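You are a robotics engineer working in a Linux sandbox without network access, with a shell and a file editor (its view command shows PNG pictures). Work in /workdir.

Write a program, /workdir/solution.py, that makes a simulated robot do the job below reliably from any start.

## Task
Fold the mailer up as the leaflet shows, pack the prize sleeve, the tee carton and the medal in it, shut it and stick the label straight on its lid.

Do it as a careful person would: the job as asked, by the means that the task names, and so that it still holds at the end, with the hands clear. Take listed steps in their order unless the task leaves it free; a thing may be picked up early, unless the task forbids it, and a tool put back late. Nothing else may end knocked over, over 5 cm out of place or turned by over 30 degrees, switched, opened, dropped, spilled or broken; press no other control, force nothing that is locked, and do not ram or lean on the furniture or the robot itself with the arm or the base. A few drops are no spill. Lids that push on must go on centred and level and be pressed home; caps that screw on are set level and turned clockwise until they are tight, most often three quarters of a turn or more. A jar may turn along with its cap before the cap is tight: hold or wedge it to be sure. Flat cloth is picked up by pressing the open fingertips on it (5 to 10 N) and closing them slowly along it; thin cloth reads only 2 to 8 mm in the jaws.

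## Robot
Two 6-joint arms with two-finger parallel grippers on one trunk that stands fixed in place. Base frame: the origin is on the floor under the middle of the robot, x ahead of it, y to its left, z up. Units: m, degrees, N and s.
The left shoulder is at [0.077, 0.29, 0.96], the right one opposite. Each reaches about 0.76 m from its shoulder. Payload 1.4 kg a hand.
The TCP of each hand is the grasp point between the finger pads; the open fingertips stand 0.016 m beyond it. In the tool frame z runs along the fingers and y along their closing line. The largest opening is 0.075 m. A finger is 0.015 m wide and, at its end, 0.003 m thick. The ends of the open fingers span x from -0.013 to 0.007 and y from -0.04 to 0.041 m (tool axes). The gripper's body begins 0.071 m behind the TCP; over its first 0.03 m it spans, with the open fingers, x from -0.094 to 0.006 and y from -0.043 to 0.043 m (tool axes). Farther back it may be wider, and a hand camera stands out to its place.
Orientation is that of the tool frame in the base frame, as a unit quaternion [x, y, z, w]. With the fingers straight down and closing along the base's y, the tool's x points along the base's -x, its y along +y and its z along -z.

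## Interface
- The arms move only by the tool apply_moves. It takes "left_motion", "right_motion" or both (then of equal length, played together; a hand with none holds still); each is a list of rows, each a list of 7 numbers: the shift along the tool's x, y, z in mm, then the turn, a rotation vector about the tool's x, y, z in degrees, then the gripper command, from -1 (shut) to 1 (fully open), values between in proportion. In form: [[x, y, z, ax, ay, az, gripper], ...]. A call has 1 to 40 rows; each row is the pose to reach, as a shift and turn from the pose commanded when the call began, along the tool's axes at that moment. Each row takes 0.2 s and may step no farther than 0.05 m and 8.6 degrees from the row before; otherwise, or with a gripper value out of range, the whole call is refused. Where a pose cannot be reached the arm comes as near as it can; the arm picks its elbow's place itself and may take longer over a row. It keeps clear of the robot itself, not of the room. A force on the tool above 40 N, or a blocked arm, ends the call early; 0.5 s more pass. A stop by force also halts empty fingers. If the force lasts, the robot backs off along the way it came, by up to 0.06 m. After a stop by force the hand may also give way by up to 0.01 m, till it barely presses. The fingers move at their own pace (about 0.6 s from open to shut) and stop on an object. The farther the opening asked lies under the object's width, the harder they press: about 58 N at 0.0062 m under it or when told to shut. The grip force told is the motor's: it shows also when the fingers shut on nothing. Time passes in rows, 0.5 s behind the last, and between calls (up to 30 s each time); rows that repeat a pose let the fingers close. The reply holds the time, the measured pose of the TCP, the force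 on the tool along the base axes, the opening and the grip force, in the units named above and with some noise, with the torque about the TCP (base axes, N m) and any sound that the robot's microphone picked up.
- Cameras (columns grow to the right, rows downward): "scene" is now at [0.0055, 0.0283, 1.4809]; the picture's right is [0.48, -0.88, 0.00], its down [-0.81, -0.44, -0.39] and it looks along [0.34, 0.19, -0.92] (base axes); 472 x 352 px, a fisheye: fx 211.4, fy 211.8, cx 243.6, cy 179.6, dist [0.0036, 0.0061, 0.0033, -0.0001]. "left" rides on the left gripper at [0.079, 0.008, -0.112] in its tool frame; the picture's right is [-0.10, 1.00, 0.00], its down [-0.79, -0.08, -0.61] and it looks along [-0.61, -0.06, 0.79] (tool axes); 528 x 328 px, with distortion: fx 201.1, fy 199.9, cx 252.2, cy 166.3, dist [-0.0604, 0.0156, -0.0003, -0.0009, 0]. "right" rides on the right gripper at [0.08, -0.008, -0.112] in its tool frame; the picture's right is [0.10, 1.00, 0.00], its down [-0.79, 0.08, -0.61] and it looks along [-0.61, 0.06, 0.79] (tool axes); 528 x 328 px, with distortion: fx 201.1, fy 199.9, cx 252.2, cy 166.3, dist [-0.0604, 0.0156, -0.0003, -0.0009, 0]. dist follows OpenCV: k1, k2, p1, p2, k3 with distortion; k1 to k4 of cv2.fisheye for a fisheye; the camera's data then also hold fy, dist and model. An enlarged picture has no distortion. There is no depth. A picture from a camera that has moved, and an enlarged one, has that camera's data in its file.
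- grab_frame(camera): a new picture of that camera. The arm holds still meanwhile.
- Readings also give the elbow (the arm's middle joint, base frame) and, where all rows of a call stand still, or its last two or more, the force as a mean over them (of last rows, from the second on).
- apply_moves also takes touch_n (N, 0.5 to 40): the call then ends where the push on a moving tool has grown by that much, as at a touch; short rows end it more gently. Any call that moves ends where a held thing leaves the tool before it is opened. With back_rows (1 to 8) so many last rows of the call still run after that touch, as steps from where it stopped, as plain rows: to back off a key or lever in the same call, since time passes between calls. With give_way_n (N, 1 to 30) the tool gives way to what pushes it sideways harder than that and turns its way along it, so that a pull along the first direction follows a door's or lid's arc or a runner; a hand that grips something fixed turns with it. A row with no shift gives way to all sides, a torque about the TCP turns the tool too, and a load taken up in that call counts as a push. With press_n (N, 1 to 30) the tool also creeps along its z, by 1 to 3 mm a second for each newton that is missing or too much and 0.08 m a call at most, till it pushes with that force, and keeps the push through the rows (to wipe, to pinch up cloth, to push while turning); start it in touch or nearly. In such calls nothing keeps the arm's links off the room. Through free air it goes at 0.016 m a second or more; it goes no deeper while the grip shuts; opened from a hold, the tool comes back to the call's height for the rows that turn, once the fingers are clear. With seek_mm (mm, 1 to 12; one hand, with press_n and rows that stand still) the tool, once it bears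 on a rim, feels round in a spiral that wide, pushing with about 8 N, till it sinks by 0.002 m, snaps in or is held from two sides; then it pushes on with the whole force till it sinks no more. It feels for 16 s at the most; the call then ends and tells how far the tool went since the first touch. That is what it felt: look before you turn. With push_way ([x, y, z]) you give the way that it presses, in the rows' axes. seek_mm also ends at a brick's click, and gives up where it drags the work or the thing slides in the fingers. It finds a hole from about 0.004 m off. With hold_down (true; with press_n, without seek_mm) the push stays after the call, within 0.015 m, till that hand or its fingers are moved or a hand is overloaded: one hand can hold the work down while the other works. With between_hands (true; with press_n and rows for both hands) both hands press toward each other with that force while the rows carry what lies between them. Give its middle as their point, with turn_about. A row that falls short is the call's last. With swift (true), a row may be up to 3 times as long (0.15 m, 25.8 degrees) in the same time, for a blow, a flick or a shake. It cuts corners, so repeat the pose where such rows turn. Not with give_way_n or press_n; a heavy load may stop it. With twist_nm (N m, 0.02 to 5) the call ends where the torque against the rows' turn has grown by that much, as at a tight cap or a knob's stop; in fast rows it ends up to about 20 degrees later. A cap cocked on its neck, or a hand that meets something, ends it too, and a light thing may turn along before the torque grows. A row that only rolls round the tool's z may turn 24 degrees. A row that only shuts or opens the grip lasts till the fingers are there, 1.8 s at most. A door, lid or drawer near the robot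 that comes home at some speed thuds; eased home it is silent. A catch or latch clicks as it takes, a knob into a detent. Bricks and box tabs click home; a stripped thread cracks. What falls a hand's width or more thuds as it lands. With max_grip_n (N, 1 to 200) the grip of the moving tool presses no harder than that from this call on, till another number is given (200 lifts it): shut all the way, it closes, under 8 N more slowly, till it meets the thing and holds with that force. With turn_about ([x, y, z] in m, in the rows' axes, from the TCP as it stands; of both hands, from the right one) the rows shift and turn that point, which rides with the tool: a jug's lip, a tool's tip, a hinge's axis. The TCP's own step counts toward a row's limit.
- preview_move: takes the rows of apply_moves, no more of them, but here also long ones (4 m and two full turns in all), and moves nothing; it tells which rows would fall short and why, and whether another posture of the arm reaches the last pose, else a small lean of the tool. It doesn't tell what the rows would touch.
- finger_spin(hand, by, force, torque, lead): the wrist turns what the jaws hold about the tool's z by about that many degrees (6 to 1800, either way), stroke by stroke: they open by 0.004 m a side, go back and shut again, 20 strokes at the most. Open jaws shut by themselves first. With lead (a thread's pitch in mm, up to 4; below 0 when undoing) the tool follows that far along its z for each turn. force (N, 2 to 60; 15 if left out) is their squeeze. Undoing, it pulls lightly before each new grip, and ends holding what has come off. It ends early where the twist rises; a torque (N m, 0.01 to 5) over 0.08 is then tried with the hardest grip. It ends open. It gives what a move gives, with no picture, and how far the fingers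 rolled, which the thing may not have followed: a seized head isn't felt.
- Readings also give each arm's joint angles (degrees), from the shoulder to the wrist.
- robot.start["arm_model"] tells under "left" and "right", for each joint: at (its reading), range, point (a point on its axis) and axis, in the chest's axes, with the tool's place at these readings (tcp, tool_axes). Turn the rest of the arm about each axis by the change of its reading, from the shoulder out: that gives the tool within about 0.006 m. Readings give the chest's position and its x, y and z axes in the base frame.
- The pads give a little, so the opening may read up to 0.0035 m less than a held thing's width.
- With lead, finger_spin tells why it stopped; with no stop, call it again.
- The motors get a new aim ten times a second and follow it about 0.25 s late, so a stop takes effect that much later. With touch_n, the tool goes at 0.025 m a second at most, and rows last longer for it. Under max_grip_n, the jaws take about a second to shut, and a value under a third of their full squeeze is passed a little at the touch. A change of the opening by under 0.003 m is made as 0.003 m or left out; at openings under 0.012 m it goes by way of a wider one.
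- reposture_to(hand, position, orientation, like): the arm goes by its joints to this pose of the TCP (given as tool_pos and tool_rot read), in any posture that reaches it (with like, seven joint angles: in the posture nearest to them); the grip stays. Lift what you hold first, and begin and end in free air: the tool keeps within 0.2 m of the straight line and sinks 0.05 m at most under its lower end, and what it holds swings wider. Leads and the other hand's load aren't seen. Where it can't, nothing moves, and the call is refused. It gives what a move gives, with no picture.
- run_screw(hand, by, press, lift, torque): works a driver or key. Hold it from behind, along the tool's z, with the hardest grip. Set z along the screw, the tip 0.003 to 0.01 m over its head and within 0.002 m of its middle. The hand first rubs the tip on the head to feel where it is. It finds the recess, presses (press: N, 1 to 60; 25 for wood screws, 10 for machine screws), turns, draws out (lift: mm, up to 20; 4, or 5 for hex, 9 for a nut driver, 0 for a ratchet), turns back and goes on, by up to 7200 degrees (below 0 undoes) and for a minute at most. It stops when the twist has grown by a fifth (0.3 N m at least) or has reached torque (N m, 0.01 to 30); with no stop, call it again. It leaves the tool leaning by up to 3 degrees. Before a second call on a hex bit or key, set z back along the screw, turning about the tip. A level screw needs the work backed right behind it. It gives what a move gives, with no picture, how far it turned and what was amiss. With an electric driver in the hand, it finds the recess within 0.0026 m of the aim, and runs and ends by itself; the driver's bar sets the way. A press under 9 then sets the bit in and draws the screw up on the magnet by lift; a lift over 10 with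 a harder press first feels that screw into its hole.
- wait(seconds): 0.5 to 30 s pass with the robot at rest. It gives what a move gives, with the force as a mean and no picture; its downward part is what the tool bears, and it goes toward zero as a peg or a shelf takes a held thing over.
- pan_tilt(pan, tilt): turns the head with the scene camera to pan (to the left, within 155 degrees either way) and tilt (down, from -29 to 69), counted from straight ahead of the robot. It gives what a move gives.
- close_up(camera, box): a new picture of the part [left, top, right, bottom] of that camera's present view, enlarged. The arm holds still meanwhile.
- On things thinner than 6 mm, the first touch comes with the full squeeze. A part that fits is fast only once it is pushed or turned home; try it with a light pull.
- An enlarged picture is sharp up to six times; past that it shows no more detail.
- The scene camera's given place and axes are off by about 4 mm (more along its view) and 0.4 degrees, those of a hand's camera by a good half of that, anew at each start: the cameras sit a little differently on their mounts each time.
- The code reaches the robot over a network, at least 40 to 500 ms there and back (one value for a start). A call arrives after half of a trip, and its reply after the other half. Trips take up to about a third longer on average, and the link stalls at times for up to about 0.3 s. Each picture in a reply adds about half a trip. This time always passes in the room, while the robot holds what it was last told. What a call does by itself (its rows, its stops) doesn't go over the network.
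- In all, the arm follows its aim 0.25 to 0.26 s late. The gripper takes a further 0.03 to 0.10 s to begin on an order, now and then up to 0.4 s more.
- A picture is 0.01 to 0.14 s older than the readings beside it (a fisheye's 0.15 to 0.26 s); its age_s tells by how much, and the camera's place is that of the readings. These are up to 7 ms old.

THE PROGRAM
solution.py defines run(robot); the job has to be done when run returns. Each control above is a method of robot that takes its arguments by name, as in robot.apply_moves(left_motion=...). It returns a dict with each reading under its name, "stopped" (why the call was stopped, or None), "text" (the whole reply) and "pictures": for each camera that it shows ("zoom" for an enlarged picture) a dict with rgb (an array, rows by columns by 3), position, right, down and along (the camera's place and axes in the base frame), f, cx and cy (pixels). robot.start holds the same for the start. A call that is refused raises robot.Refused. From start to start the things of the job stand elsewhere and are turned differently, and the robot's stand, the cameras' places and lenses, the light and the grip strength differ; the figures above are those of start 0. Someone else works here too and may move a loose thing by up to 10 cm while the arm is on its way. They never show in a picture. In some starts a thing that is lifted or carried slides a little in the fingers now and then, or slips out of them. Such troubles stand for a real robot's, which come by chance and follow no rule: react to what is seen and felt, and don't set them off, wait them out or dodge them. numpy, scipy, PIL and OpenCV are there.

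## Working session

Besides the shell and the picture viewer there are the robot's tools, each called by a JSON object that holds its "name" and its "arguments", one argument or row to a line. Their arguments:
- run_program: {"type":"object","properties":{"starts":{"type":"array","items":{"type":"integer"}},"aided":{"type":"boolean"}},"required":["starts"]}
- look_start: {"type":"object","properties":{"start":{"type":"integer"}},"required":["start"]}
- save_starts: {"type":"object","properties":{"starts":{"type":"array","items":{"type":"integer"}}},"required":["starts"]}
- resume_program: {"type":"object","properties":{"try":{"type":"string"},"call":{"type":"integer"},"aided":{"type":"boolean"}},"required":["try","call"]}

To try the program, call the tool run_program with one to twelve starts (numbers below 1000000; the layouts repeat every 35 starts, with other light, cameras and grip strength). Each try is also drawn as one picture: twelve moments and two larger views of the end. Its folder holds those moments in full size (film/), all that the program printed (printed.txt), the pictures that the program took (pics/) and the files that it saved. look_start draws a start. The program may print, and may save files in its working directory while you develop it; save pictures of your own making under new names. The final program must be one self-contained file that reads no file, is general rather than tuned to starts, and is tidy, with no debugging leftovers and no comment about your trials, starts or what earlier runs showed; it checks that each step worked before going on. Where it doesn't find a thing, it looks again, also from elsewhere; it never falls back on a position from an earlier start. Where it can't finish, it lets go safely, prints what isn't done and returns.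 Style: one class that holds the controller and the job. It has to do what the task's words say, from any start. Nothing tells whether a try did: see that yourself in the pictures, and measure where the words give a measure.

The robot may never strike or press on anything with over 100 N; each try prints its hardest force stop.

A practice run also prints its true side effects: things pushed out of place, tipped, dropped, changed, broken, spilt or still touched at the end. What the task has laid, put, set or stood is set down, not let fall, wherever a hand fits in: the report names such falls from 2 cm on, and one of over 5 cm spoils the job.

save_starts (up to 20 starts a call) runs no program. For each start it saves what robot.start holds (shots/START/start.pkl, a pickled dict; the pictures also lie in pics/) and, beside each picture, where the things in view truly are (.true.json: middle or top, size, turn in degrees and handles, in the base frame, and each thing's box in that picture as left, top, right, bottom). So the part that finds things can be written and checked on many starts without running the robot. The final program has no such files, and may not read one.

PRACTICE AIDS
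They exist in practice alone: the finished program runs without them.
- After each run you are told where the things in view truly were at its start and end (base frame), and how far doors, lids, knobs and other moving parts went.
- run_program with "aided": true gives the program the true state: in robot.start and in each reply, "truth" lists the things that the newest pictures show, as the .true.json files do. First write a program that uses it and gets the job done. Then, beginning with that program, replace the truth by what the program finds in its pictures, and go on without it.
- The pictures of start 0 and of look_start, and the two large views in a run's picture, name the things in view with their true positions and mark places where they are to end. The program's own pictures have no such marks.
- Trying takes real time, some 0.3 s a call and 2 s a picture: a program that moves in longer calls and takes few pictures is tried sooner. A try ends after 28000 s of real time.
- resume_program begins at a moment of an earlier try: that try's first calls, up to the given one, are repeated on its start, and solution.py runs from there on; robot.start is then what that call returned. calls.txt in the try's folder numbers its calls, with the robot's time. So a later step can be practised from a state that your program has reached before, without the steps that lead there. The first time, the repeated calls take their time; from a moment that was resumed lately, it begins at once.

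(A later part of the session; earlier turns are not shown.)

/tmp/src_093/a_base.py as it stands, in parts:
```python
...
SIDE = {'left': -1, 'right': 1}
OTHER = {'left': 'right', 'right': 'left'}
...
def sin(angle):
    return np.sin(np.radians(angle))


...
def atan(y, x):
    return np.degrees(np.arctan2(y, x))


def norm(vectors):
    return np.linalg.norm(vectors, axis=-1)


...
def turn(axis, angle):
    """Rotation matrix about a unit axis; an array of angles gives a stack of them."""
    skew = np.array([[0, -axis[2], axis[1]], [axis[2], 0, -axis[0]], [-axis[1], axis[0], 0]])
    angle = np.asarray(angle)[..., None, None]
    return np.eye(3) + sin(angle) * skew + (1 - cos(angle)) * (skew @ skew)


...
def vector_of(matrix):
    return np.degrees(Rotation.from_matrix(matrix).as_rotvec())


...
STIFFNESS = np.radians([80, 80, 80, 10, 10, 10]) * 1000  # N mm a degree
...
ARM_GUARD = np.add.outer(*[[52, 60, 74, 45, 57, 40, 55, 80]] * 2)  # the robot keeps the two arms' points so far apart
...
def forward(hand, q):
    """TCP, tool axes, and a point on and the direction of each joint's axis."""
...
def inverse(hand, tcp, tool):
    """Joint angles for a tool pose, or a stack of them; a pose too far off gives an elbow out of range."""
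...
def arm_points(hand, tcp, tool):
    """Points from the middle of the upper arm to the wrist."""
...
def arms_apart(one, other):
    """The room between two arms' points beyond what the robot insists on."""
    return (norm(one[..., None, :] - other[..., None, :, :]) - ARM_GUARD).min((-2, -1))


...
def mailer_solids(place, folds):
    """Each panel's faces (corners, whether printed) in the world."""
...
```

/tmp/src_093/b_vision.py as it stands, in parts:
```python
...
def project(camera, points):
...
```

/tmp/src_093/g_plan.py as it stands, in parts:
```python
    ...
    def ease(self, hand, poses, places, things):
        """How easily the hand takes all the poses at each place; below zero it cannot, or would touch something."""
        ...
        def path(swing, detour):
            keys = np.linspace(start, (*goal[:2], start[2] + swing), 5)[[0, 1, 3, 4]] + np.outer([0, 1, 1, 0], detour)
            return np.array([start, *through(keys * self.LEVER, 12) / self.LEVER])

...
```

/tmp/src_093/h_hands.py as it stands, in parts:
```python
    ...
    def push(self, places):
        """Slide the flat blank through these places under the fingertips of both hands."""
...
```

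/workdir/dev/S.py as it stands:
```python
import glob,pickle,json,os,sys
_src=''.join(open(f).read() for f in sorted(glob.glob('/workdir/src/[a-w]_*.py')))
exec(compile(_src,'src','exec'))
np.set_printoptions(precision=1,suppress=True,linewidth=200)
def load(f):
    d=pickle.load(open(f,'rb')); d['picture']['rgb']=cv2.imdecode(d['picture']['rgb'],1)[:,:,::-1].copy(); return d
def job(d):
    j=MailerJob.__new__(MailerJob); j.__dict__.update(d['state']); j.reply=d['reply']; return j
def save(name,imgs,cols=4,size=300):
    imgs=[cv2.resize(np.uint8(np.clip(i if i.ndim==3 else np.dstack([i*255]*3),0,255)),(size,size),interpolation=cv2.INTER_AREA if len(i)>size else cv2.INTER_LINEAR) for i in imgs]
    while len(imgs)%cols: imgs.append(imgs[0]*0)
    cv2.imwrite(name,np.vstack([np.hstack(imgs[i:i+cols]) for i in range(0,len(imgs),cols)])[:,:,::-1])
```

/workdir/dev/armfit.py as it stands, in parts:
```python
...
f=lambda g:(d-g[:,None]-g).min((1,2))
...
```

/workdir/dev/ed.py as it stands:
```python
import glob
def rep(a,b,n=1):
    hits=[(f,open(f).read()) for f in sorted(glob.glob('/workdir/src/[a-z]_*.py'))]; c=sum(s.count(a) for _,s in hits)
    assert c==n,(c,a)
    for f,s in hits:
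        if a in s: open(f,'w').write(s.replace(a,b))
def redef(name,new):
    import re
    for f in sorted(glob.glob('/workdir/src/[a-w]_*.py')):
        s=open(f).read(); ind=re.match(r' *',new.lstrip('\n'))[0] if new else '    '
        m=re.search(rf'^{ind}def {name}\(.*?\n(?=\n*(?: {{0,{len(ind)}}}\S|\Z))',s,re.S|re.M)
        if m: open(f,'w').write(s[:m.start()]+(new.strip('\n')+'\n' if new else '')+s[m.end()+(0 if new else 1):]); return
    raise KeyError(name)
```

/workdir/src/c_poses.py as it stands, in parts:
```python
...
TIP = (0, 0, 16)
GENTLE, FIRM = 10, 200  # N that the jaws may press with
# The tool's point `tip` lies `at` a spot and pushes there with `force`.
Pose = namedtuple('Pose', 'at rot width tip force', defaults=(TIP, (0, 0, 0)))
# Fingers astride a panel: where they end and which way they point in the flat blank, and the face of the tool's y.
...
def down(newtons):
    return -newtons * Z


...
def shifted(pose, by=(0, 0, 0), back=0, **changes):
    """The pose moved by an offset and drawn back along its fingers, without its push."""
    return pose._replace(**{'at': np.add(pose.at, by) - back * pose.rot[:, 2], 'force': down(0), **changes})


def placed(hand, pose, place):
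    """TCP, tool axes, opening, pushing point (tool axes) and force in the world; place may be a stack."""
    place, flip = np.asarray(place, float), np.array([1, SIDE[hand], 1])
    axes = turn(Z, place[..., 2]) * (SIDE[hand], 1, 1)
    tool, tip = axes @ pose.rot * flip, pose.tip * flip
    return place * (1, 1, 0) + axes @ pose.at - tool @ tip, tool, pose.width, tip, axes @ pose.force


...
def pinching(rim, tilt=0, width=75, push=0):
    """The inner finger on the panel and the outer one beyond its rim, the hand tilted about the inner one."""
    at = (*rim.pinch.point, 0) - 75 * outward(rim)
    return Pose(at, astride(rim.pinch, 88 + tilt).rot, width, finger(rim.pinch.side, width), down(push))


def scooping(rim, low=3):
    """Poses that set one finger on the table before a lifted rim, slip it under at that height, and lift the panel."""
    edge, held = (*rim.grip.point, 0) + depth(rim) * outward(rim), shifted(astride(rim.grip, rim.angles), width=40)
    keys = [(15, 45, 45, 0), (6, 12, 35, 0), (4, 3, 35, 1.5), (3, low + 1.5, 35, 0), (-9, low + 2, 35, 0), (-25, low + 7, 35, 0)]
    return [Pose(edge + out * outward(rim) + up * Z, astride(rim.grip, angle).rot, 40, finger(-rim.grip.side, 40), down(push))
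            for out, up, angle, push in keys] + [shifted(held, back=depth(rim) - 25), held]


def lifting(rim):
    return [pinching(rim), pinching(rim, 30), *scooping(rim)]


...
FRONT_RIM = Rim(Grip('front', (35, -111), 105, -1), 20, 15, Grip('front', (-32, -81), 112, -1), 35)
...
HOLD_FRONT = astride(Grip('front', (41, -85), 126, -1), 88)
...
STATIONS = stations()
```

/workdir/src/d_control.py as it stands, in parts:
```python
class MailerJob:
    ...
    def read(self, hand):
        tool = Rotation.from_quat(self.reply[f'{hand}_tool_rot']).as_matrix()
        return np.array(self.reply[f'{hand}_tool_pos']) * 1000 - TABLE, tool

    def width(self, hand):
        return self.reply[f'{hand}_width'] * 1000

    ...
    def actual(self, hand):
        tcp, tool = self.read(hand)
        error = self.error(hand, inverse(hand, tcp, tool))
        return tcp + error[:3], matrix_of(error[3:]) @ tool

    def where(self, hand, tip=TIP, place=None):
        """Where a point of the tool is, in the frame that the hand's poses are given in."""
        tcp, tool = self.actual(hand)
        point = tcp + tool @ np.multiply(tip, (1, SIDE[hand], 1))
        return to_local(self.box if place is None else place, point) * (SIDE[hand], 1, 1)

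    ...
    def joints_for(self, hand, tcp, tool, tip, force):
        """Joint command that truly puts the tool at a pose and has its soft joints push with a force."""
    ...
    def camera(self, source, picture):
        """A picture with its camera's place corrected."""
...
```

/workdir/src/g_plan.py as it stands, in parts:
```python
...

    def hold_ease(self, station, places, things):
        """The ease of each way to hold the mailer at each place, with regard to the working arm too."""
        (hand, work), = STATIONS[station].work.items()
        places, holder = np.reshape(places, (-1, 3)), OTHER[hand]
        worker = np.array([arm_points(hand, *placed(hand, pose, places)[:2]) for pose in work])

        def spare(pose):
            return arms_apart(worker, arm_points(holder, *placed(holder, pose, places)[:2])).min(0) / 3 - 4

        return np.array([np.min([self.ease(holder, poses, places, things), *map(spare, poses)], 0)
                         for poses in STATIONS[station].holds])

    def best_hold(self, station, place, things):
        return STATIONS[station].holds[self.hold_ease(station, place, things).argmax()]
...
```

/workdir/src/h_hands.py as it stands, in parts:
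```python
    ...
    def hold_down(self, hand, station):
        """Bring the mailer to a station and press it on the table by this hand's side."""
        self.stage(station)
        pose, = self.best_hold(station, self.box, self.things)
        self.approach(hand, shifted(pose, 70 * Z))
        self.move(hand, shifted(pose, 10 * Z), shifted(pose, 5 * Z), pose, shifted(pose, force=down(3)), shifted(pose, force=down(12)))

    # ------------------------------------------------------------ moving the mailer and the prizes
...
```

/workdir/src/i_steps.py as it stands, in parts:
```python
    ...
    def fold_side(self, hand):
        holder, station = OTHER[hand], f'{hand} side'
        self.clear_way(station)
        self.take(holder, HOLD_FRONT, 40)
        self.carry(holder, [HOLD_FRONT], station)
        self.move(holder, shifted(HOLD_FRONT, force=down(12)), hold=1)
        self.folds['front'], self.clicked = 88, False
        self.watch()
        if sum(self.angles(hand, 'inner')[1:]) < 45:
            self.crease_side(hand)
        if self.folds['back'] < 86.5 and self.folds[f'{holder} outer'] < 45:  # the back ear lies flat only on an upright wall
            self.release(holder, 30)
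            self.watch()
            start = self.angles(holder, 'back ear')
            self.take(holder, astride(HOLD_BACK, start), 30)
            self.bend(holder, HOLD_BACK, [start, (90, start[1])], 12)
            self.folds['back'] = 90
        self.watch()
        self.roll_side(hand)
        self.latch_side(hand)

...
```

```bash
cd /workdir && cat dev/armfit.py; ls data/arm; grep -c "would meet" runs/084*/log.txt; for s in 45 56 63; do echo == $s; grep -n "plan edge" runs/084_start$s/log.txt | cut -c1-160; grep -m3 "would meet" runs/084_start$s/log.txt | cut -c1-330; done; cat src/x4.py src/x3.py | cut -c1-250
```

```text
import sys; sys.path.insert(0,'/workdir/dev')
from S import *
from collections import Counter
from scipy.optimize import least_squares
D=[x for f in glob.glob('/workdir/data/arm/*.pkl') for x in pickle.load(open(f,'rb'))]
print([t for t in D[0][2].split('\n') if 'row' in t][:2]); B=[]; C=Counter()
for H,L,t in D:
    m=re.search(r'left.*?row (\d+): ([^;]*);',t)
    C[m and m[2][:40]]+=1
    if m and 'other arm' in m[2] and int(m[1])>3:
        i=int(m[1])-2; B.append((H,((L[i][0]+L[i-1][0])/2,L[i][1])))
print(C,len(B))
PL=np.array([arm_points('left',*w) for h,w in B]); PR=np.array([arm_points('right',*h) for h,w in B]); d=norm(PL[:,:,None]-PR[:,None])
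f=lambda g:(d-g[:,None]-g).min((1,2))
print('now',np.percentile(f(ARM_GUARD),[0,5,50,95,100]))
for g0 in ([25,55,80,55,55,70,73,73],[40]*8,[60]*8):
    r=least_squares(f,np.array(g0,float),loss='soft_l1',f_scale=3); print(r.x,np.percentile(f(r.x),[0,1,5,50,95,99,100]),Counter(divmod(int(a),8) for a in (d-r.x[:,None]-r.x).reshape(len(d),-1).argmin(1)).most_common(8))
def frames(hand,tcp,tool):
    q=inverse(hand,tcp,tool); _,_,p,ax=forward(hand,q); A=turn(Z,SIDE[hand]*q[0])
    U=A@turn(Y,q[1]); F=A@turn(Y,q[1]+q[2]-atan(60,245)); W=A@turn(Y,q[1:4].sum())
    return [(p[2],U),(p[3],F),(p[4],W),(p[4],tool)]
FL=[frames('left',*w) for h,w in B]; FR=[frames('right',*h) for h,w in B]
O=[np.array([[x[0] for x in f] for f in F]) for F in (FL,FR)]; R=[np.array([[x[1] for x in f] for f in F]) for F in (FL,FR)]
def model(link,x):
    x=x.reshape(-1,3); off=np.c_[x[:,0],0*x[:,0],x[:,1]]; P=[o[:,link]+np.einsum('nkij,kj->nki',r[:,link],off) for o,r in zip(O,R)]
    return norm(P[0][:,:,None]-P[1][:,None])-x[:,2,None]-x[:,2]
rs=np.random.default_rng(0); best=None
link=np.array([0,0,1,1,1,2,3,3]); x0=np.array([[0,-100,55],[0,-30,70],[0,-200,60],[0,-120,50],[0,-50,55],[0,-40,55],[0,0,70],[0,70,60]],float)
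for k in range(8):
    s=(x0+rs.normal(size=x0.shape)*(20,20,8)*(k>0)).ravel()
    r=least_squares(lambda x:np.r_[model(link,x).min((1,2)),(x-x0.ravel())/30],s,loss='soft_l1',f_scale=3,max_nfev=40)
    if best is None or r.cost<best.cost: best=r
M=model(link,best.x); print(np.c_[link,best.x.reshape(-1,3)].round().tolist()); print(np.percentile(M.min((1,2)),[0,1,5,50,95,99,100]),Counter(divmod(int(a),len(link)) for a in M.reshape(len(M),-1).argmin(1)).most_common(12))
0.pkl
12.pkl
7.pkl
runs/084_start35/log.txt:0
runs/084_start38/log.txt:2
runs/084_start45/log.txt:6
runs/084_start52/log.txt:0
runs/084_start56/log.txt:5
runs/084_start61/log.txt:0
runs/084_start63/log.txt:2
runs/084_start68/log.txt:0
== 45
7:[17 14s] plan edge 321.0 {'front': '[450. 120. -42.] 7', 'ear': '[450. 120. -36.] 9', 'back': '[420.  60. -90.] 9', 'left ears': '[420.  60. -90.] 9', 'right 
[172 425s]   ! fold_front>lift>approach>travel left hand out of reach, approached as far as the arm can: row 21 (row 21: the arm would meet the other arm; short by 0.028 m and 0.0 degrees)
[173 427s]   ! let_go>release>draw_off left hand out of reach, approached as far as the arm can: row 4 (row 4: the arm would meet the other arm; short by 0.026 m and 1.0 degrees)
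[203 508s]   ! fold_front>lift>approach>travel left hand out of reach, approached as far as the arm can: row 24 (row 24: the arm would meet the other arm; short by 0.01 m and 0.0 degrees)
== 56
7:[17 10s] plan edge 321.0 {'front': '[450. 120. -42.] 7', 'ear': '[450. 120. -36.] 9', 'back': '[420.  60. -90.] 9', 'left ears': '[420.  60. -90.] 9', 'right 
[131 271s]   ! fold_front>lift>approach>travel left hand out of reach, approached as far as the arm can: row 24 (row 24: the arm would meet the other arm; short by 0.007 m and 0.0 degrees)
[132 272s]   ! fold_front>lift>approach>travel left hand out of reach, approached as far as the arm can: row 1 (row 1: the arm would meet the other arm; short by 0.038 m and 0.0 degrees)
[133 273s]   ! let_go>release>draw_off left hand out of reach, approached as far as the arm can: row 4 (row 4: the arm would meet the other arm; short by 0.024 m and 0.0 degrees)
== 63
7:[17 12s] plan edge 327.0 {'front': '[450. 160. -42.] 0', 'ear': '[450. 160. -42.] 7', 'back': '[435.  60. -90.] 9', 'left ears': '[435.  60. -90.] 9', 'right 
[117 232s]   ! fold_front>lift>approach>travel left hand out of reach, approached as far as the arm can: row 22 (row 22: the arm would meet the other arm; short by 0.01 m and 0.0 degrees)
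[118 233s]   ! fold_front>lift>approach>travel left hand out of reach, approached as far as the arm can: row 1 (row 1: the arm would meet the other arm; short by 0.009 m and 1.0 degrees)

def _run(self): print('clock', time.strftime('%X'), self.n, self.reply['time_s'])
Dev.run = _run

def _run(self):
    rnd = np.random.default_rng(int(self.read('left')[0][0] * 10)); self.park('left', 'right'); out = []; t = time.time()
    while time.time() - t < 200:
        place = rnd.uniform((380, 40, -70), (480, 200, -25))
        hold = Pose((rnd.uniform(110, 170), 0, 0), facing(*rnd.uniform((-90, 0, 0), (0, 45, 30))), 0)
        work = (scooping(FRONT_RIM) + [pinching(FRONT_RIM)])[rnd.integers(5)]
        H = placed('right', hold, place)[:2]; W = placed('left', work, place)[:2]
        way = np.array([rnd.uniform(-.5, .5), -1, rnd.uniform(0, .5)]); way /= norm(way); base = W[0] + rnd.uniform((-20, 0, 0), (20, 0, 60))
        L = [(base + way * d, W[1]) for d in [-170] + list(range(-130, 120, 8))]
        if reach_margin('right', *H) < 3 or min(reach_margin('left', *p) for p in L[:20]) < 2: continue
        def rows(h, P): return [np.r_[(p - self.sent[h][0]) @ self.sent[h][1], vector_of(self.sent[h][1].T @ r), 0].tolist() for p, r in P]
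        try: r = self.robot.preview_move(left_motion=rows('left', [self.sent['left']] + L), right_motion=rows('right', [H] * (len(L) + 1)))
        except self.robot.Refused as e: log(e); continue
        out.append((H, L, r['text']))
    pickle.dump(out, open('prev.pkl', 'wb')); print(len(out))
Dev.run = _run
```

```bash
cd /workdir && python3 dev/armfit.py 2>&1 | cut -c1-400; cat > /tmp/a1.py <<'EOF'
import sys; sys.path.insert(0,'/workdir/dev')
from S import *
for s,c in ((45,172),(45,203),(56,131),(63,117)):
    fs=sorted(glob.glob(f'/workdir/runs/084_start{s}/p_*.pkl')); f=[f for f in fs if int(f[-8:-4])<c][-1]
    d=load(f); j=job(d)
    H=j.sent['right']; print(s,f[-8:-4],j.box,'hold',j.where('right'),inverse('right',*H), 'sent-aim',H[0]-j.aim['right'][0], vector_of(H[1]@j.aim['right'][1].T))
    for p in [pinching(FRONT_RIM)]+scooping(FRONT_RIM):
        W=placed('left',p,j.box); q=j.joints_for('left',W[0],W[1],W[3],W[4]); S=forward('left',q)[:2]
        D=norm(arm_points('left',*S)[:,None]-arm_points('right',*H))-ARM_GUARD
        print('   nominal %.0f  sent %.0f'%(arms_apart(arm_points('left',*W[:2]),arm_points('right',*j.aim['right'][:2])),D.min()),divmod(D.argmin(),8),end='')
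    print()
EOF
python3 /tmp/a1.py
```

```text
['left hand would fall short: row 34 (row 34: the arm would meet the other arm; short by 0.008 m and 0.0 degrees; another posture of the arm reaches the last pose)']
Counter({'the arm would meet the other arm': 1752, None: 554, "the arm would meet the robot's body": 113, "the arm can't take that pose from this p": 61, 'joint 4 at its end (1 is at the shoulder': 32, 'the arm is stretched': 6}) 1725
Traceback (most recent call last):
  File "/workdir/dev/armfit.py", line 15, in <module>
    print('now',np.percentile(f(ARM_GUARD),[0,5,50,95,100]))
                              ~^^^^^^^^^^^
  File "/workdir/dev/armfit.py", line 14, in <lambda>
    f=lambda g:(d-g[:,None]-g).min((1,2))
                ~^~~~~~~~~~
ValueError: operands could not be broadcast together with shapes (1725,8,8) (8,1,8) 
45 0171 [455.3 116.9 -37.4] hold [159.4  -2.1   2.4] [ 25.3  74.4  57.6  32.5  64.1 -48. ] sent-aim [-60.2 -39.1 -77.5] [-9.7 15.1 -5.9]
   nominal 80  sent 63 (np.int64(7), np.int64(4))   nominal 9  sent -22 (np.int64(7), np.int64(2))   nominal 35  sent 6 (np.int64(5), np.int64(2))   nominal 42  sent 16 (np.int64(5), np.int64(2))   nominal 42  sent 13 (np.int64(5), np.int64(2))   nominal 50  sent 21 (np.int64(5), np.int64(2))   nominal 49  sent 22 (np.int64(7), np.int64(3))   nominal 54  sent 26 (np.int64(7), np.int64(3))   nominal 54  sent 27 (np.int64(7), np.int64(3))
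45 0202 [454.1 117.3 -38.4] hold [164.3   0.    2. ] [ 25.3  73.8  58.7  32.   64.  -48.1] sent-aim [-60.1 -39.2 -77.1] [-9.7 15.1 -5.9]
   nominal 83  sent 66 (np.int64(7), np.int64(4))   nominal 13  sent -18 (np.int64(7), np.int64(2))   nominal 40  sent 12 (np.int64(5), np.int64(2))   nominal 47  sent 22 (np.int64(5), np.int64(2))   nominal 47  sent 19 (np.int64(5), np.int64(2))   nominal 55  sent 27 (np.int64(5), np.int64(2))   nominal 53  sent 27 (np.int64(7), np.int64(3))   nominal 58  sent 31 (np.int64(7), np.int64(3))   nominal 57  sent 31 (np.int64(7), np.int64(4))
56 0130 [452.7 121.  -41. ] hold [162.4   0.2   3.3] [ 25.9  76.3  54.2  35.9  66.9 -46.7] sent-aim [-53.5 -39.2 -82.8] [-12.5  16.5  -4.6]
   nominal 89  sent 84 (np.int64(7), np.int64(4))   nominal 27  sent -5 (np.int64(7), np.int64(2))   nominal 60  sent 27 (np.int64(7), np.int64(2))   nominal 64  sent 39 (np.int64(7), np.int64(2))   nominal 64  sent 34 (np.int64(7), np.int64(2))   nominal 64  sent 39 (np.int64(7), np.int64(2))   nominal 57  sent 37 (np.int64(7), np.int64(3))   nominal 62  sent 41 (np.int64(7), np.int64(3))   nominal 61  sent 41 (np.int64(7), np.int64(4))
63 0116 [461.4 170.1 -40.5] hold [160.    0.3   2.4] [ 31.8  73.8  63.3  19.6  75.1 -26.5] sent-aim [-71.7 -47.1 -92.2] [-11.4  16.   -2.5]
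   nominal 86  sent 70 (np.int64(7), np.int64(4))   nominal 7  sent -7 (np.int64(7), np.int64(3))   nominal 39  sent 13 (np.int64(7), np.int64(4))   nominal 44  sent 18 (np.int64(7), np.int64(4))   nominal 43  sent 15 (np.int64(7), np.int64(4))   nominal 40  sent 10 (np.int64(7), np.int64(4))   nominal 34  sent 4 (np.int64(7), np.int64(4))   nominal 38  sent 8 (np.int64(7), np.int64(4))   nominal 38  sent 7 (np.int64(7), np.int64(4))
```

```bash
cd /workdir && cat > /tmp/e2.py <<'EOF'
exec(open('/workdir/dev/ed.py').read())
redef('arm_points', '''
def arm_points(hand, tcp, tool, push=0):
    """Points from the middle of the upper arm to the wrist, as they are commanded for a downward push."""
    q = inverse(hand, tcp, tool)
    plane, pitches = turn(Z, SIDE[hand] * q[..., 0]), np.cumsum(q[..., 1:4], -1) - (0, atan(60, 245), 0)
    shoulder, spans = (60, -300 * SIDE[hand], 220) + 20 * plane[..., 0], (264, 252, 74) * sin(pitches)
    levers = np.sum((tcp - shoulder) * plane[..., 0], -1, keepdims=True) - np.cumsum(spans, -1) + spans
    links = plane[..., None, :, :] @ turn(Y, pitches + np.cumsum(push * levers / STIFFNESS[1:4], -1)) @ Z
    lengths = np.clip(np.subtract.outer([134, 199, 264, 356, 446, 516, 553, 590], [0, 264, 516]), 0, (264, 252, 74))
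    return shoulder[..., None, :] + lengths @ links
''')
redef('hold_ease', '''
    def hold_ease(self, station, places, things):
        """The ease of each way to hold the mailer at each place, with regard to the working arm too."""
        (hand, work), = STATIONS[station].work.items()
        places, holder = np.reshape(places, (-1, 3)), OTHER[hand]
        worker = np.array([arm_points(hand, *placed(hand, pose, places)[:2], -pose.force[2]) for pose in work])

        def spare(pose):
            return arms_apart(worker, arm_points(holder, *placed(holder, pose, places)[:2], HOLDING)).min(0) / 3 - 3

        return np.array([np.min([self.ease(holder, poses, places, things), *map(spare, poses)], 0)
                         for poses in STATIONS[station].holds])
''')
rep('''GENTLE, FIRM = 10, 200  # N that the jaws may press with
''', '''GENTLE, FIRM = 10, 200  # N that the jaws may press with
HOLDING = 12  # N with which a hand holds the mailer down
''')
rep('shifted(pose, force=down(3)), shifted(pose, force=down(12)))', '''shifted(pose, force=down(3)),
                  shifted(pose, force=down(HOLDING)))''')
rep('shifted(HOLD_FRONT, force=down(12))', 'shifted(HOLD_FRONT, force=down(HOLDING))')
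rep('[start, (90, start[1])], 12)', '[start, (90, start[1])], HOLDING)')
rep('return [pinching(rim), pinching(rim, 30), *scooping(rim)]', 'return [pinching(rim), pinching(rim, 0, push=rim.press), pinching(rim, 30, push=rim.press), *scooping(rim)[::2], scooping(rim)[-1]]')
rep('keys = [(15, 45, 45, 0),', 'keys = [(15, 45, 38, 0),')
EOF
python3 /tmp/e2.py && cat >> /tmp/a1.py <<'EOF'
    A=j.aim['right']; print(arm_points('right',*A[:2],12)[[2,5,7]]-arm_points('right',*H)[[2,5,7]])
EOF
python3 /tmp/a1.py | cut -c1-200 | tail -5; (python3 dev/t_plan.py $(seq 0 17) > /tmp/p1.txt & python3 dev/t_plan.py $(seq 18 34) > /tmp/p2.txt; wait); cat /tmp/p1.txt /tmp/p2.txt | sed -E 's/[a-z]{2}\([-0-9,]+\)( |$)//g'
```

```text
63 0116 [461.4 170.1 -40.5] hold [160.    0.3   2.4] [ 31.8  73.8  63.3  19.6  75.1 -26.5] sent-aim [-71.7 -47.1 -92.2] [-11.4  16.   -2.5]
   nominal 86  sent 71 (np.int64(7), np.int64(4))   nominal 18  sent -2 (np.int64(7), np.int64(3))   nominal 39  sent 13 (np.int64(7), np.int64(4))   nominal 44  sent 18 (np.int64(7), np.int64(4))   n
[[ 0.9 -1.6  0.2]
 [ 3.6 -1.6  3.8]
 [ 5.4 -0.7  4.7]]
0 270 [ 657 -257] way [] 9s
1 273 [ 609 -374] way [(0, -2), (2, 0)] 9s
2 195 [ 518 -278] way [(2, 0)] 10s
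3 192 [ 415 -304] way [(2, 0)] 10s
4 276 [ 585 -193] way [] 9s
5 276 [ 533 -352] way [] 9s
6 228 [ 599 -257] way [] 10s
7 273 [ 604 -309] way [] 10s
8 231 [ 551 -238] way [(0, 3)] 10s
9 279 [ 596 -170] way [] 9s
10 312 [ 623 -293] ff(435,140,-42)=7 way [] 8s
11 222 [ 517 -224] way [(2, 4)] 10s
12 270 [ 616 -171] way [] 9s
13 213 [ 579 -262] way [] 10s
14 267 [ 584 -219] way [] 9s
15 270 [ 541 -259] way [] 9s
16 225 [ 585 -289] way [] 10s
17 228 [ 523 -140] ls(390,-100,-90)=8 rs(390,-100,-90)=8 way [] 9s
18 267 [ 550 -148] way [] 9s
19 222 [611 -82] lw(390,20,-84)=8 way [(2, -13)] 10s
20 183 [ 393 -256] way [(2, 0)] 9s
21 321 [ 652 -351] ff(450,100,-42)=5 way [] 8s
22 222 [615 -41] lw(390,20,-84)=8 way [(2, -9)] 10s
23 321 [ 666 -242] ff(450,100,-42)=5 way [] 8s
24 273 [ 533 -161] way [] 8s
25 231 [ 482 -241] re(375,100,-72)=6 way [] 9s
26 228 [609 -69] lw(390,20,-84)=8 way [] 10s
27 225 [ 565 -189] lw(390,20,-84)=8 way [(2, 1)] 10s
28 315 [ 580 -141] ff(435,140,-48)=5 ee(435,140,-48)=8 way [(0, -8)] 8s
29 219 [ 581 -297] way [(2, 0)] 10s
30 174 [ 530 -265] way [(0, 3), (2, 0)] 10s
31 186 [ 473 -356] way [] 10s
32 315 [ 580 -181] ff(435,160,-42)=7 way [] 8s
33 222 [ 426 -250] way [(2, 0)] 9s
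34 312 [ 580 -232] ff(435,140,-42)=7 way [] 8s
```

```bash
cd /workdir && W=170 dev/lg 084_start56 100 260
```

```text
105 watch [453.1 121.6 -41.4] m0.80 err [ 0.1 -5.4 -0.4] 
119 watch [452.7 121. -41. ] m0.76 err [ 0.7 -6. -0. ] F=9
130 watch [452.2 120.5 -40.7] m0.76 err [ 1.2 -5.5 0.3] F=13
131 ! front>lift>approach>travel left (row 24: the arm would meet the other arm; short by 0.007 m and 0.0 degrees)
132 ! front>lift>approach>travel left (row 1: the arm would meet the other arm; short by 0.038 m and 0.0 degrees)
133 ! let_go>release>draw_off left (row 4: the arm would meet the other arm; short by 0.024 m and 0.0 degrees)
138 watch [452.1 120.9 -40.5] m0.78 err [ 0.1 -5.1 -0.5] F=14
138 FAILED folding the front wall : a move was cut short (out of reach)
138 == STEP 3 folding the front wall
143 ! front>lift>approach>travel left (row 24: the arm would meet the other arm; short by 0.011 m and 0.0 degrees)
144 ! front>lift>approach>travel left (row 1: the arm would meet the other arm; short by 0.013 m and 1.0 degrees)
147 grip front>lift>clamp left 2.4
150 grip front>bend left 2.8
152 grip front>bend left 2.4
153 grip front>carry left 2.4
156 watch [453.7 121.8 -36.6] m0.87 err [ 0.7 -5.2 -0.6] F=85 L=4(0) Lfe=-13 Rfe=-11 Rbe=4 Lw=-4(0)
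156 == STEP 4 bending a back ear
171 watch [454.5 121.5 -36.5] m0.89 err [ 1.5 -5.5 -0.5] F=85 Lfe=-12 Rfe=-12 Rbe=5(1) Lw=-5
183 watch [455.1 122. -36.5] m0.91 err [ 1.1 -5. 0.5] F=85 Lfe=-12 Rfe=-12 Lbe=19 Rbe=5(1) Lw=-5
187 grip handle>lift>clamp left 2.1
188 grip handle>bend left 2.1
190 grip handle>bend left 2.1
195 watch [455.2 122.7 -36.8] m0.90 err [ 1.2 -5.3 0.2] F=85 L=4(0) Lfe=-13 Rfe=-11 Lbe=64 Rbe=5 Lw=-6(0)
195 == STEP 5 folding the back wall
200 grip back>take>clamp left 2.1
201 grip back>bend left 2.1
202 grip back>carry left 2.1
203 grip back>bend left 3.5
205 grip back>bend left 2.1
208 watch [ 386.3 98.2 -121.6] m0.96 err [ 0.3 -4.8 0.4] F=87 B=78 Lfe=-12 Rfe=-11 Lbe=33(29) Lw=-5
208 == STEP 6 folding the left ears
213 grip ears>hold_down>stage>take>clamp right 2.4
214 grip ears>hold_down>stage>carry right 2.4
217 watch [426.7 57.1 -90.4] m0.95 err [ 0.7 -4.9 0.6] F=87 B=77 Lfe=-13 Rfe=-13 Lbe=31 Lw=-5
224 grip ears>take>clamp left 2.1
225 grip ears>bend left 2.1
227 grip ears>bend left 2.1
232 grip ears>take>clamp left 2.1
233 grip ears>bend left 2.1
235 grip ears>bend left 2.1
240 watch [427. 57.7 -90.2] m0.94 err [ 1. -5.3 -0.2] F=86 B=76 Lfe=86 Rfe=-13 Lbe=82 Lw=-5
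240 == STEP 7 folding the right ears
245 grip ears>hold_down>stage>take>clamp left 2.4
246 grip ears>hold_down>stage>carry left 2.4
249 watch [408.4 40.4 -77.7] m0.94 err [ 1.4 -4.6 0.3] F=87 B=75 Ri=4 Lfe=86 Rfe=-12 Lbe=83 Lw=-4
256 grip ears>take>clamp right 2.1
257 grip ears>bend right 2.1
259 grip ears>bend right 2.1
```

```bash
cd /workdir && W=190 dev/lg 084_start56 260 400 | grep -v " grip "; grep -h "plan edge" runs/084_start56/log.txt | cut -c1-500; sed -n '/^25[0-9] /p;/^26[0-9] /p;/^27[0-2] /p' runs/084_start56/moves.txt | cut -c1-200; grep -E '^(10|21) ' /tmp/p1.txt /tmp/p2.txt
```

```text
272 watch [410.1 40.2 -77.5] m0.89 err [ 2.1 -4.8 0.5] F=85 B=67 L=-5 Ri=4 Lfe=86 Rfe=86 Lbe=82 Rbe=81 Lw=-6 Rw=69
272 == STEP 8 folding the left side wall
280 watch [423.7 39.8 -83.9] m0.95 err [ 0.7 -5.2 0.1] F=87 B=66(64) Ri=4(0) Lfe=87 Rfe=86 Lbe=83 Rbe=81 Lw=-7 Rw=70
292 watch [423.5 40.1 -83.9] m0.95 err [ 0.5 -4.9 0.1] F=88 B=66 Li=8 Lfe=87 Rfe=86 Lbe=83 Rbe=81 Lw=-7 Rw=70
295 ! side>lift>move stopped in row 11 (left hand): the force on the tool passed its limit at 40 N (the readings are from after the stop); the commanded pose is now the measured one
300 watch [425.4 40.4 -84.1] m0.97 err [ 1.4 -4.6 -0.1] F=87 B=67 Lt=5(0) Li=5(10) Ri=4 Lfe=87 Rfe=86 Lbe=83 Rbe=81 Lw=-7 Rw=69
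300 FAILED folding the left side wall : a move was cut short (stopped in row 11 (left hand): the force on the tool passed its limit at 40 N (the readings are from after the stop); the comman
300 == STEP 8 folding the left side wall
308 watch [425.1 40.2 -84.3] m0.95 err [ 0.1 -4.8 0.7] F=88 B=67 Lt=5 Li=5 Lfe=87 Rfe=86 Lbe=83 Rbe=81 Lw=-7 Rw=69
319 watch [425.2 40.4 -84.3] m0.96 err [ 0.2 -4.6 0.7] F=88 B=66 Lt=5 Li=10 Lfe=87(85) Rfe=86 Lbe=83 Rbe=81 Lw=-7 Rw=69
322 ! side>lift>move stopped in row 11 (left hand): the force on the tool passed its limit at 40 N (the readings are from after the stop); the commanded pose is now the measured one
327 watch [426.9 41. -84.5] m0.98 err [ 0.9 -5. 0.5] F=87 B=67 Lt=5(-0) Li=10(16) Lfe=87 Rfe=86 Lbe=83 Rbe=81 Lw=-6 Rw=69
327 FAILED folding the left side wall : a move was cut short (stopped in row 11 (left hand): the force on the tool passed its limit at 40 N (the readings are from after the stop); the comman
327 == STEP 8 folding the left side wall
335 watch [426.5 39.5 -84.4] m0.95 err [ 0.5 -4.5 0.6] F=87 B=67 Lt=5 Li=10 Lfe=87(85) Rfe=86 Lbe=83 Rbe=81 Lw=-7 Rw=69
345 watch [427.5 41.3 -84.5] m0.97 err [ 1.5 -4.7 0.5] F=86 B=68 Lo=32 Lt=5(1) Li=17 Lfe=87 Rfe=86 Lbe=83 Rbe=81 Lw=-6 Rw=69
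351 watch [428.2 40.6 -83.6] m0.93 err [ 1.2 -4.4 0.4] F=87 B=88 Lo=33 Lt=4 Li=16 Lfe=87 Rfe=86 Lbe=84 Rbe=81 Lw=-5 Rw=69
363 ! side>move stopped in row 2 (left hand): the force on the tool passed its limit at 40 N (the readings are from after the stop); the commanded pose is now the measured one
366 watch [429.5 47.1 -85. ] m0.84 err [ 1.5 -4.9 -0. ] F=86 B=82 Lo=49(52) Lt=88(31) Li=23(80) Lfe=87(85) Rfe=85 Lbe=84 Rbe=80 Lw=-5 Rw=70
366 FAILED folding the left side wall : a move was cut short (stopped in row 2 (left hand): the force on the tool passed its limit at 40 N (the readings are from after the stop); the command
366 == STEP 8 folding the left side wall
374 watch [429.2 43.4 -84.4] m0.85 err [ 1.2 -4.6 -0.4] F=86 B=80 Lo=50 Lt=86 Li=23 Lfe=88(85) Rfe=85 Lbe=83 Rbe=80 Lw=-4 Rw=70
377 watch [429.5 43.4 -84.3] m0.92 err [ 1.5 -4.6 -0.3] F=86 B=80 Lo=49(52) Lt=86(31) Li=24(80) Lfe=88(85) Rfe=85 Lbe=84(81) Rbe=80 Lw=-4 Rw=70
383 watch [430.6 44.3 -84.4] m0.86 err [ 0.6 -4.7 -0.4] F=86 B=88 Lo=47 Lt=85 Li=25 Lfe=89 Rfe=85 Lbe=84 Rbe=80 Lw=-5 Rw=70
388 ! side>move stopped in row 11 (left hand): the force on the tool passed its limit at 40 N (the readings are from after the stop); the commanded pose is now the measured one
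393 watch [446.8 27.6 -86.9] m0.84 err [ 0.8 -4.4 0.1] F=85 B=82 Lo=50 Lt=85(34) Li=28(79) Lfe=89(85) Rfe=85 Lbe=84 Rbe=81 Lw=-5 Rw=70
393 FAILED folding the left side wall : a move was cut short (stopped in row 11 (left hand): the force on the tool passed its limit at 40 N (the readings are from after the stop); the comman
393 END real 1343 cpu 52
[17 10s] plan edge 321.0 {'front': '[450. 120. -42.] 7', 'ear': '[450. 120. -36.] 9', 'back': '[420.  60. -90.] 9', 'left ears': '[420.  60. -90.] 9', 'right ears': '[405.  40. -78.] 9', 'left side': '[420.  40. -84.] 9', 'right side': '[420.  40. -84.] 9', 'packing': '[420.  40. -84.] 9', 'left wing': '[420.  40. -84.] 9', 'right wing': '[405.  40. -78.] 9', 'lid': '[405.  40. -78.] 9'}
250 fold_ears>hold_down>approach>travel l tip [163.   -1.6  73.6] lag [-1.1 -2.3  3.5] w 0.0 F [-0. -0.  0.]
252 fold_ears>hold_down>move l tip [165.8  -1.3   5. ] lag [-1.5  0.4  5.1] w 0.0 F [ 0.  1. 15.]
253 fold_ears>take>approach>travel l tip [164.9  -1.9   5. ] lag [-1.8 -0.6  5.1] w 0.0 F [-1.  1. 15.] r tip [138.1  54.5  92.7] lag [-4.6  0.1  2.1] w 36.0 F [-3. -1. -0.]
255 fold_ears>take>move l tip [164.7  -2.    5. ] lag [-1.8 -0.8  5.1] w 0.0 F [ 1. -1. 15.] r tip [112.7  54.   26.6] lag [-0.7  0.1 -1.1] w 36.0 F [ 6.  2. -1.]
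256 fold_ears>take>clamp>move l tip [164.9  -1.8   5. ] lag [-1.7 -0.6  5.1] w 0.0 F [ 0. -0. 15.] r tip [111.3  50.8  27.4] lag [-4.   0.8 -0.4] w 2.1 F [ 2. -0.  0.]
257 fold_ears>bend>move l tip [164.7  -2.    5.1] lag [-1.8 -0.8  5.2] w 0.0 F [-1.  0. 14.] r tip [56.6 33.8 31.8] lag [-0.1 -1.1 -1.1] w 2.1 F [ 0. -2.  0.]
258 fold_ears>bend>wait l tip [164.7  -2.    5.1] lag [-1.8 -0.8  5.2] w 0.0 F [ 0.  1. 13.] r tip [56.6 33.9 31.8] lag [ 0.  -1.1 -1.1] w 2.1 F [1. 0. 0.]
259 fold_ears>bend>move l tip [164.7  -2.    5.1] lag [-1.8 -0.8  5.2] w 0.0 F [ 0.  0. 14.] r tip [80.9 23.3 35.3] lag [-0.3  0.2 -0.2] w 2.1 F [ 1. -0.  1.]
260 fold_ears>draw_off l tip [164.7  -1.9   5.1] lag [-1.7 -0.8  5.2] w 0.0 F [-2.  1. 14.] r tip [ 80.5  -2.8 137.1] lag [-0.6  1.7  1.3] w 19.9 F [ 1.  1. -1.]
261 fold_ears>take>approach>travel l tip [164.7  -1.9   5. ] lag [-1.8 -0.8  5.1] w 0.0 F [-0.  0. 15.] r tip [104.7 -51.1 111.9] lag [0.1 0.3 0.8] w 36.4 F [-1. -1.  0.]
263 fold_ears>take>move l tip [164.7  -1.9   5. ] lag [-1.8 -0.8  5.1] w 0.0 F [ 0.  1. 14.] r tip [108.3 -51.7  34. ] lag [-2.1  0.3 -0.3] w 36.4 F [0. 1. 1.]
264 fold_ears>take>clamp>move l tip [164.7  -2.    5.1] lag [-1.8 -0.8  5.2] w 0.0 F [ 0. -0. 12.] r tip [108.2 -53.2  32.3] lag [-3.6 -0.  -2.1] w 2.1 F [ 0. -1.  3.]
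265 fold_ears>bend>move l tip [164.5  -1.8   5.1] lag [-1.6 -0.9  5.2] w 0.0 F [-0. -1. 14.] r tip [ 55.7 -35.7  32.7] lag [-1.   0.3 -2.8] w 2.1 F [ 1.  1. -0.]
266 fold_ears>bend>wait l tip [164.5  -1.8   5.1] lag [-1.6 -0.9  5.2] w 0.0 F [ 1. -0. 13.] r tip [ 55.7 -35.7  32.7] lag [-1.   0.3 -2.8] w 2.1 F [1. 2. 0.]
267 fold_ears>bend>move l tip [164.5  -1.8   5.1] lag [-1.6 -0.9  5.2] w 0.0 F [ 1.  0. 13.] r tip [ 80.9 -22.7  34.1] lag [-0.4  0.1 -2.2] w 2.1 F [ 1.  0. -0.]
268 fold_ears>draw_off l tip [164.5  -1.8   5.1] lag [-1.6 -0.9  5.2] w 0.0 F [ 0.  2. 14.] r tip [ 82.8 -30.8 143.1] lag [-0.3 -2.  -2.4] w 19.9 F [-2. -1. -1.]
269 fold_ears>park>travel l tip [164.5  -1.8   5.1] lag [-1.6 -1.   5.2] w 0.0 F [-2.  0. 14.] r tip [ 437.9 -280.9  221.4] lag [2.4 2.7 1.4] w 74.9 F [-0.  0. -1.]
270 fold_ears>release>draw_off l tip [162.9   0.5  72. ] lag [ 0.9 -1.8  1.9] w 0.0 F [-1. -0. -2.]
271 fold_ears>release>park>travel l tip [439.6 -92.2 221.3] lag [-0.4  0.5  1.3] w 74.9 F [1. 1. 0.]
/tmp/p1.txt:10 312 [ 623 -293] ff(435,140,-42)=7 ee(435,140,-42) bb(435,100,-84) le(435,100,-84) re(405,40,-78) ls(405,20,-90) rs(405,20,-90) pp(405,20,-90) lw(405,20,-90) rw(405,20,-84) ll(405,20,-84) way [] 8s
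/tmp/p2.txt:21 321 [ 652 -351] ff(450,100,-42)=5 ee(450,120,-36) bb(420,60,-90) le(420,60,-90) re(405,40,-78) ls(405,20,-90) rs(405,20,-90) pp(405,20,-90) lw(405,20,-90) rw(405,20,-84) ll(405,20,-84) way [] 8s
```

```bash
cd /workdir && cat dev/show.py | head -30; cat > /tmp/a2.py <<'EOF'
import sys; sys.path.insert(0,'/workdir/dev')
from S import *
ims=[]
for c in (249,254,262,272):
    d=load(f'/workdir/runs/084_start56/p_{c:04d}.pkl'); T=d['truth']
    print(c,{n[7:]:t.get('now') for n,t in T.items() if n.startswith('mailer ') and abs(t.get('now',0))>2}); ims.append(d['picture']['rgb'])
save('/tmp/v.png',ims,2,500)
for s in (35,38,45,52,56,61,63,68):
    for f in sorted(glob.glob(f'/workdir/runs/084_start{s}/p_*.pkl')):
        d=pickle.load(open(f,'rb'))
        if d['stack'].startswith('fold_ears>take>approach'):
            T=d['truth']; print(s,f[-8:-4],d['state']['box'],[T.get('mailer '+n,{}).get('now') for n in ('back wall','lid','left lid wing','right lid wing')])
EOF
python3 /tmp/a2.py
```

```text
# show.py file... : pictures with the believed shapes drawn in
import sys; sys.path.insert(0,'/workdir/dev')
from S import *
def draw(f,extra=None,scale=None):
    d=load(f); j=job(d); cam=j.camera(d['source'],d['picture']); im=d['picture']['rgb']; s=scale or 640/max(im.shape); im=cv2.resize(im,None,fx=s,fy=s,interpolation=cv2.INTER_CUBIC)
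    solids=(mailer_solids(j.box,j.folds) if j.box is not None else [])+[x for n,p in j.things.items() for x in thing_solids(n,p)]
    for solid in ([] if os.environ.get('BARE') else extra(j,d) if extra else solids):
        for face,pr in solid:
            if pr and ((face+TABLE)/1000-cam['position']).dot(cam['along']).min()>0.02: cv2.polylines(im,[np.int32(((project(cam,face)+.5)*s-.5)*8)],True,(255,255,0),1,cv2.LINE_AA,3)
    cv2.putText(im,f[-22:-4],(5,15),0,.5,(255,0,0)); return im
def sheet(I,cols=2,name='/tmp/a.png'):
    h=max(i.shape[0] for i in I); w=max(i.shape[1] for i in I); I=[np.pad(i,((0,h-i.shape[0]),(0,w-i.shape[1]),(0,0))) for i in I]; cols=min(cols,len(I))
    while len(I)%cols: I.append(I[0]*0)
    cv2.imwrite(name,np.vstack([np.hstack(I[i:i+cols]) for i in range(0,len(I),cols)])[:,:,::-1])
if __name__=='__main__': sheet([draw(f) for f in sys.argv[1:]])
249 {'left lid wing': -5.5, 'left front ear': 84.8, 'left back ear': 81.1}
254 {'left front ear': 84.8, 'left back ear': 81.1}
262 {'left front ear': 84.8, 'left back ear': 81.1, 'right front ear': -11.8, 'right lid wing': 72.4, 'right back ear': 80.8, 'left lid wing': -5.5}
272 {'left front ear': 84.8, 'left lid wing': -5.4, 'left back ear': 81.1}
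35 0261 [440.1  59.7 -90.4] [None, None, -7.2, None]
35 0269 [440.1  59.7 -90.4] [None, None, -7.2, 1.2]
35 0293 [439.8   0.8 -84. ] [None, None, None, 1.2]
35 0301 [439.8   0.8 -84. ] [None, None, -7.2, 1.2]
38 0219 [408.2  80.3 -89.9] [None, None, -2.5, None]
38 0227 [408.2  80.3 -89.9] [None, None, -2.5, None]
38 0251 [336.   79.7 -72.7] [None, None, None, 1.1]
38 0259 [336.   79.7 -72.7] [None, None, None, 1.1]
45 0295 [423.1  61.8 -89.7] [None, None, -7.6, None]
45 0303 [423.1  61.8 -89.7] [None, None, -7.6, 1.3]
45 0328 [408.8  41.2 -77.9] [None, None, None, 1.3]
45 0336 [408.8  41.2 -77.9] [None, None, None, 72.3]
52 0230 [402.6  80.1 -91.2] [None, None, -1.0, None]
52 0238 [402.6  80.1 -91.2] [None, None, -1.0, 0.2]
52 0249 [405.9  79.8 -92.2] [None, None, -0.9, 0.2]
52 0273 [351.1 -58.9 -83.4] [None, None, None, 0.2]
52 0281 [351.1 -58.9 -83.4] [None, None, -0.9, 0.2]
56 0222 [426.7  57.1 -90.4] [None, None, -5.5, None]
56 0230 [426.7  57.1 -90.4] [None, None, -5.5, 1.3]
56 0254 [408.4  40.4 -77.7] [None, None, None, 1.3]
56 0262 [408.4  40.4 -77.7] [None, None, -5.5, 72.4]
61 0255 [406.2 118.5 -87.7] [None, None, -2.8, None]
61 0263 [406.2 118.5 -87.7] [None, None, -2.8, 0.7]
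61 0274 [408.4 118.3 -88.4] [None, None, -2.8, 0.7]
61 0298 [439.3   0.7 -83.4] [None, None, None, 0.7]
61 0306 [439.3   0.7 -83.4] [None, None, -2.8, 0.7]
63 0196 [420.7  87.7 -87.1] [None, None, -0.6, None]
63 0204 [420.7  87.7 -87.1] [None, None, -0.6, 0.7]
63 0215 [423.3  87.8 -87.8] [None, None, -0.6, 0.7]
63 0239 [421.5 -58.5 -89.6] [None, None, None, 0.7]
63 0247 [421.5 -58.5 -89.6] [None, None, -0.6, 0.7]
68 0217 [436.4  99.2 -83.9] [None, None, -2.1, None]
68 0225 [436.4  99.2 -83.9] [None, None, -2.1, None]
68 0249 [372.2  79.3 -72.1] [None, None, None, 0.9]
68 0257 [372.2  79.3 -72.1] [None, None, -2.1, 0.9]
```

View /tmp/v.png

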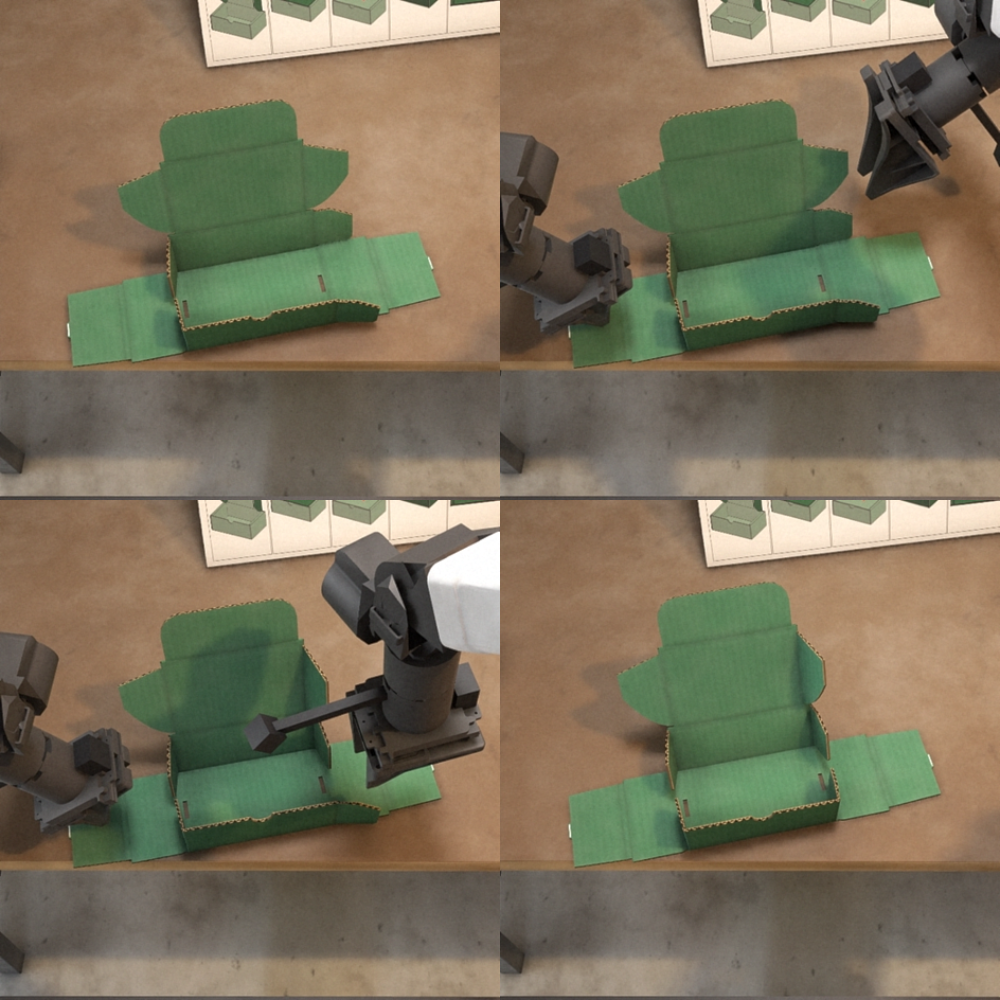

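```bash
cd /workdir && cat > /tmp/a3.py <<'EOF'
import sys; sys.path.insert(0,'/workdir/dev')
from S import *
ims=[]
for s,c in ((56,254),(45,328),(35,293),(68,249)):
    d=load(f'/workdir/runs/084_start{s}/p_{c:04d}.pkl'); j=job(d); cam=j.camera('scene',d['picture']); im=d['picture']['rgb']
    tcp,tool=j.actual('right'); w=j.width('right'); k=3
    im=cv2.resize(im,None,fx=k,fy=k,interpolation=cv2.INTER_CUBIC)
    def line(P,col): cv2.polylines(im,[np.int32(((project(cam,P)+.5)*k-.5)*8)],True,col,1,cv2.LINE_AA,3)
    for sd in (-1,1): line(np.array([(7,sd*w/2,16),(-13,sd*w/2,16),(-74,sd*w/2,-71),(-14,sd*w/2,-71)])@tool.T+tcp,(255,255,0) if sd>0 else (0,255,255))
    for so in mailer_solids(j.box,j.folds): line(so[0][0],(255,0,0))
    u,v=((project(cam,[tcp-35*tool[:,2]-25*tool[:,0]])[0]+.5)*k).astype(int); r=int(cam['f']*k*0.115); im=np.pad(im,((r,r),(r,r),(0,0)))
    ims.append(np.uint8(255*(im[v:v+2*r,u:u+2*r]/255)**.7))
save('/tmp/v.png',ims,2,500)
EOF
python3 /tmp/a3.py
```

```text
(no output)
```

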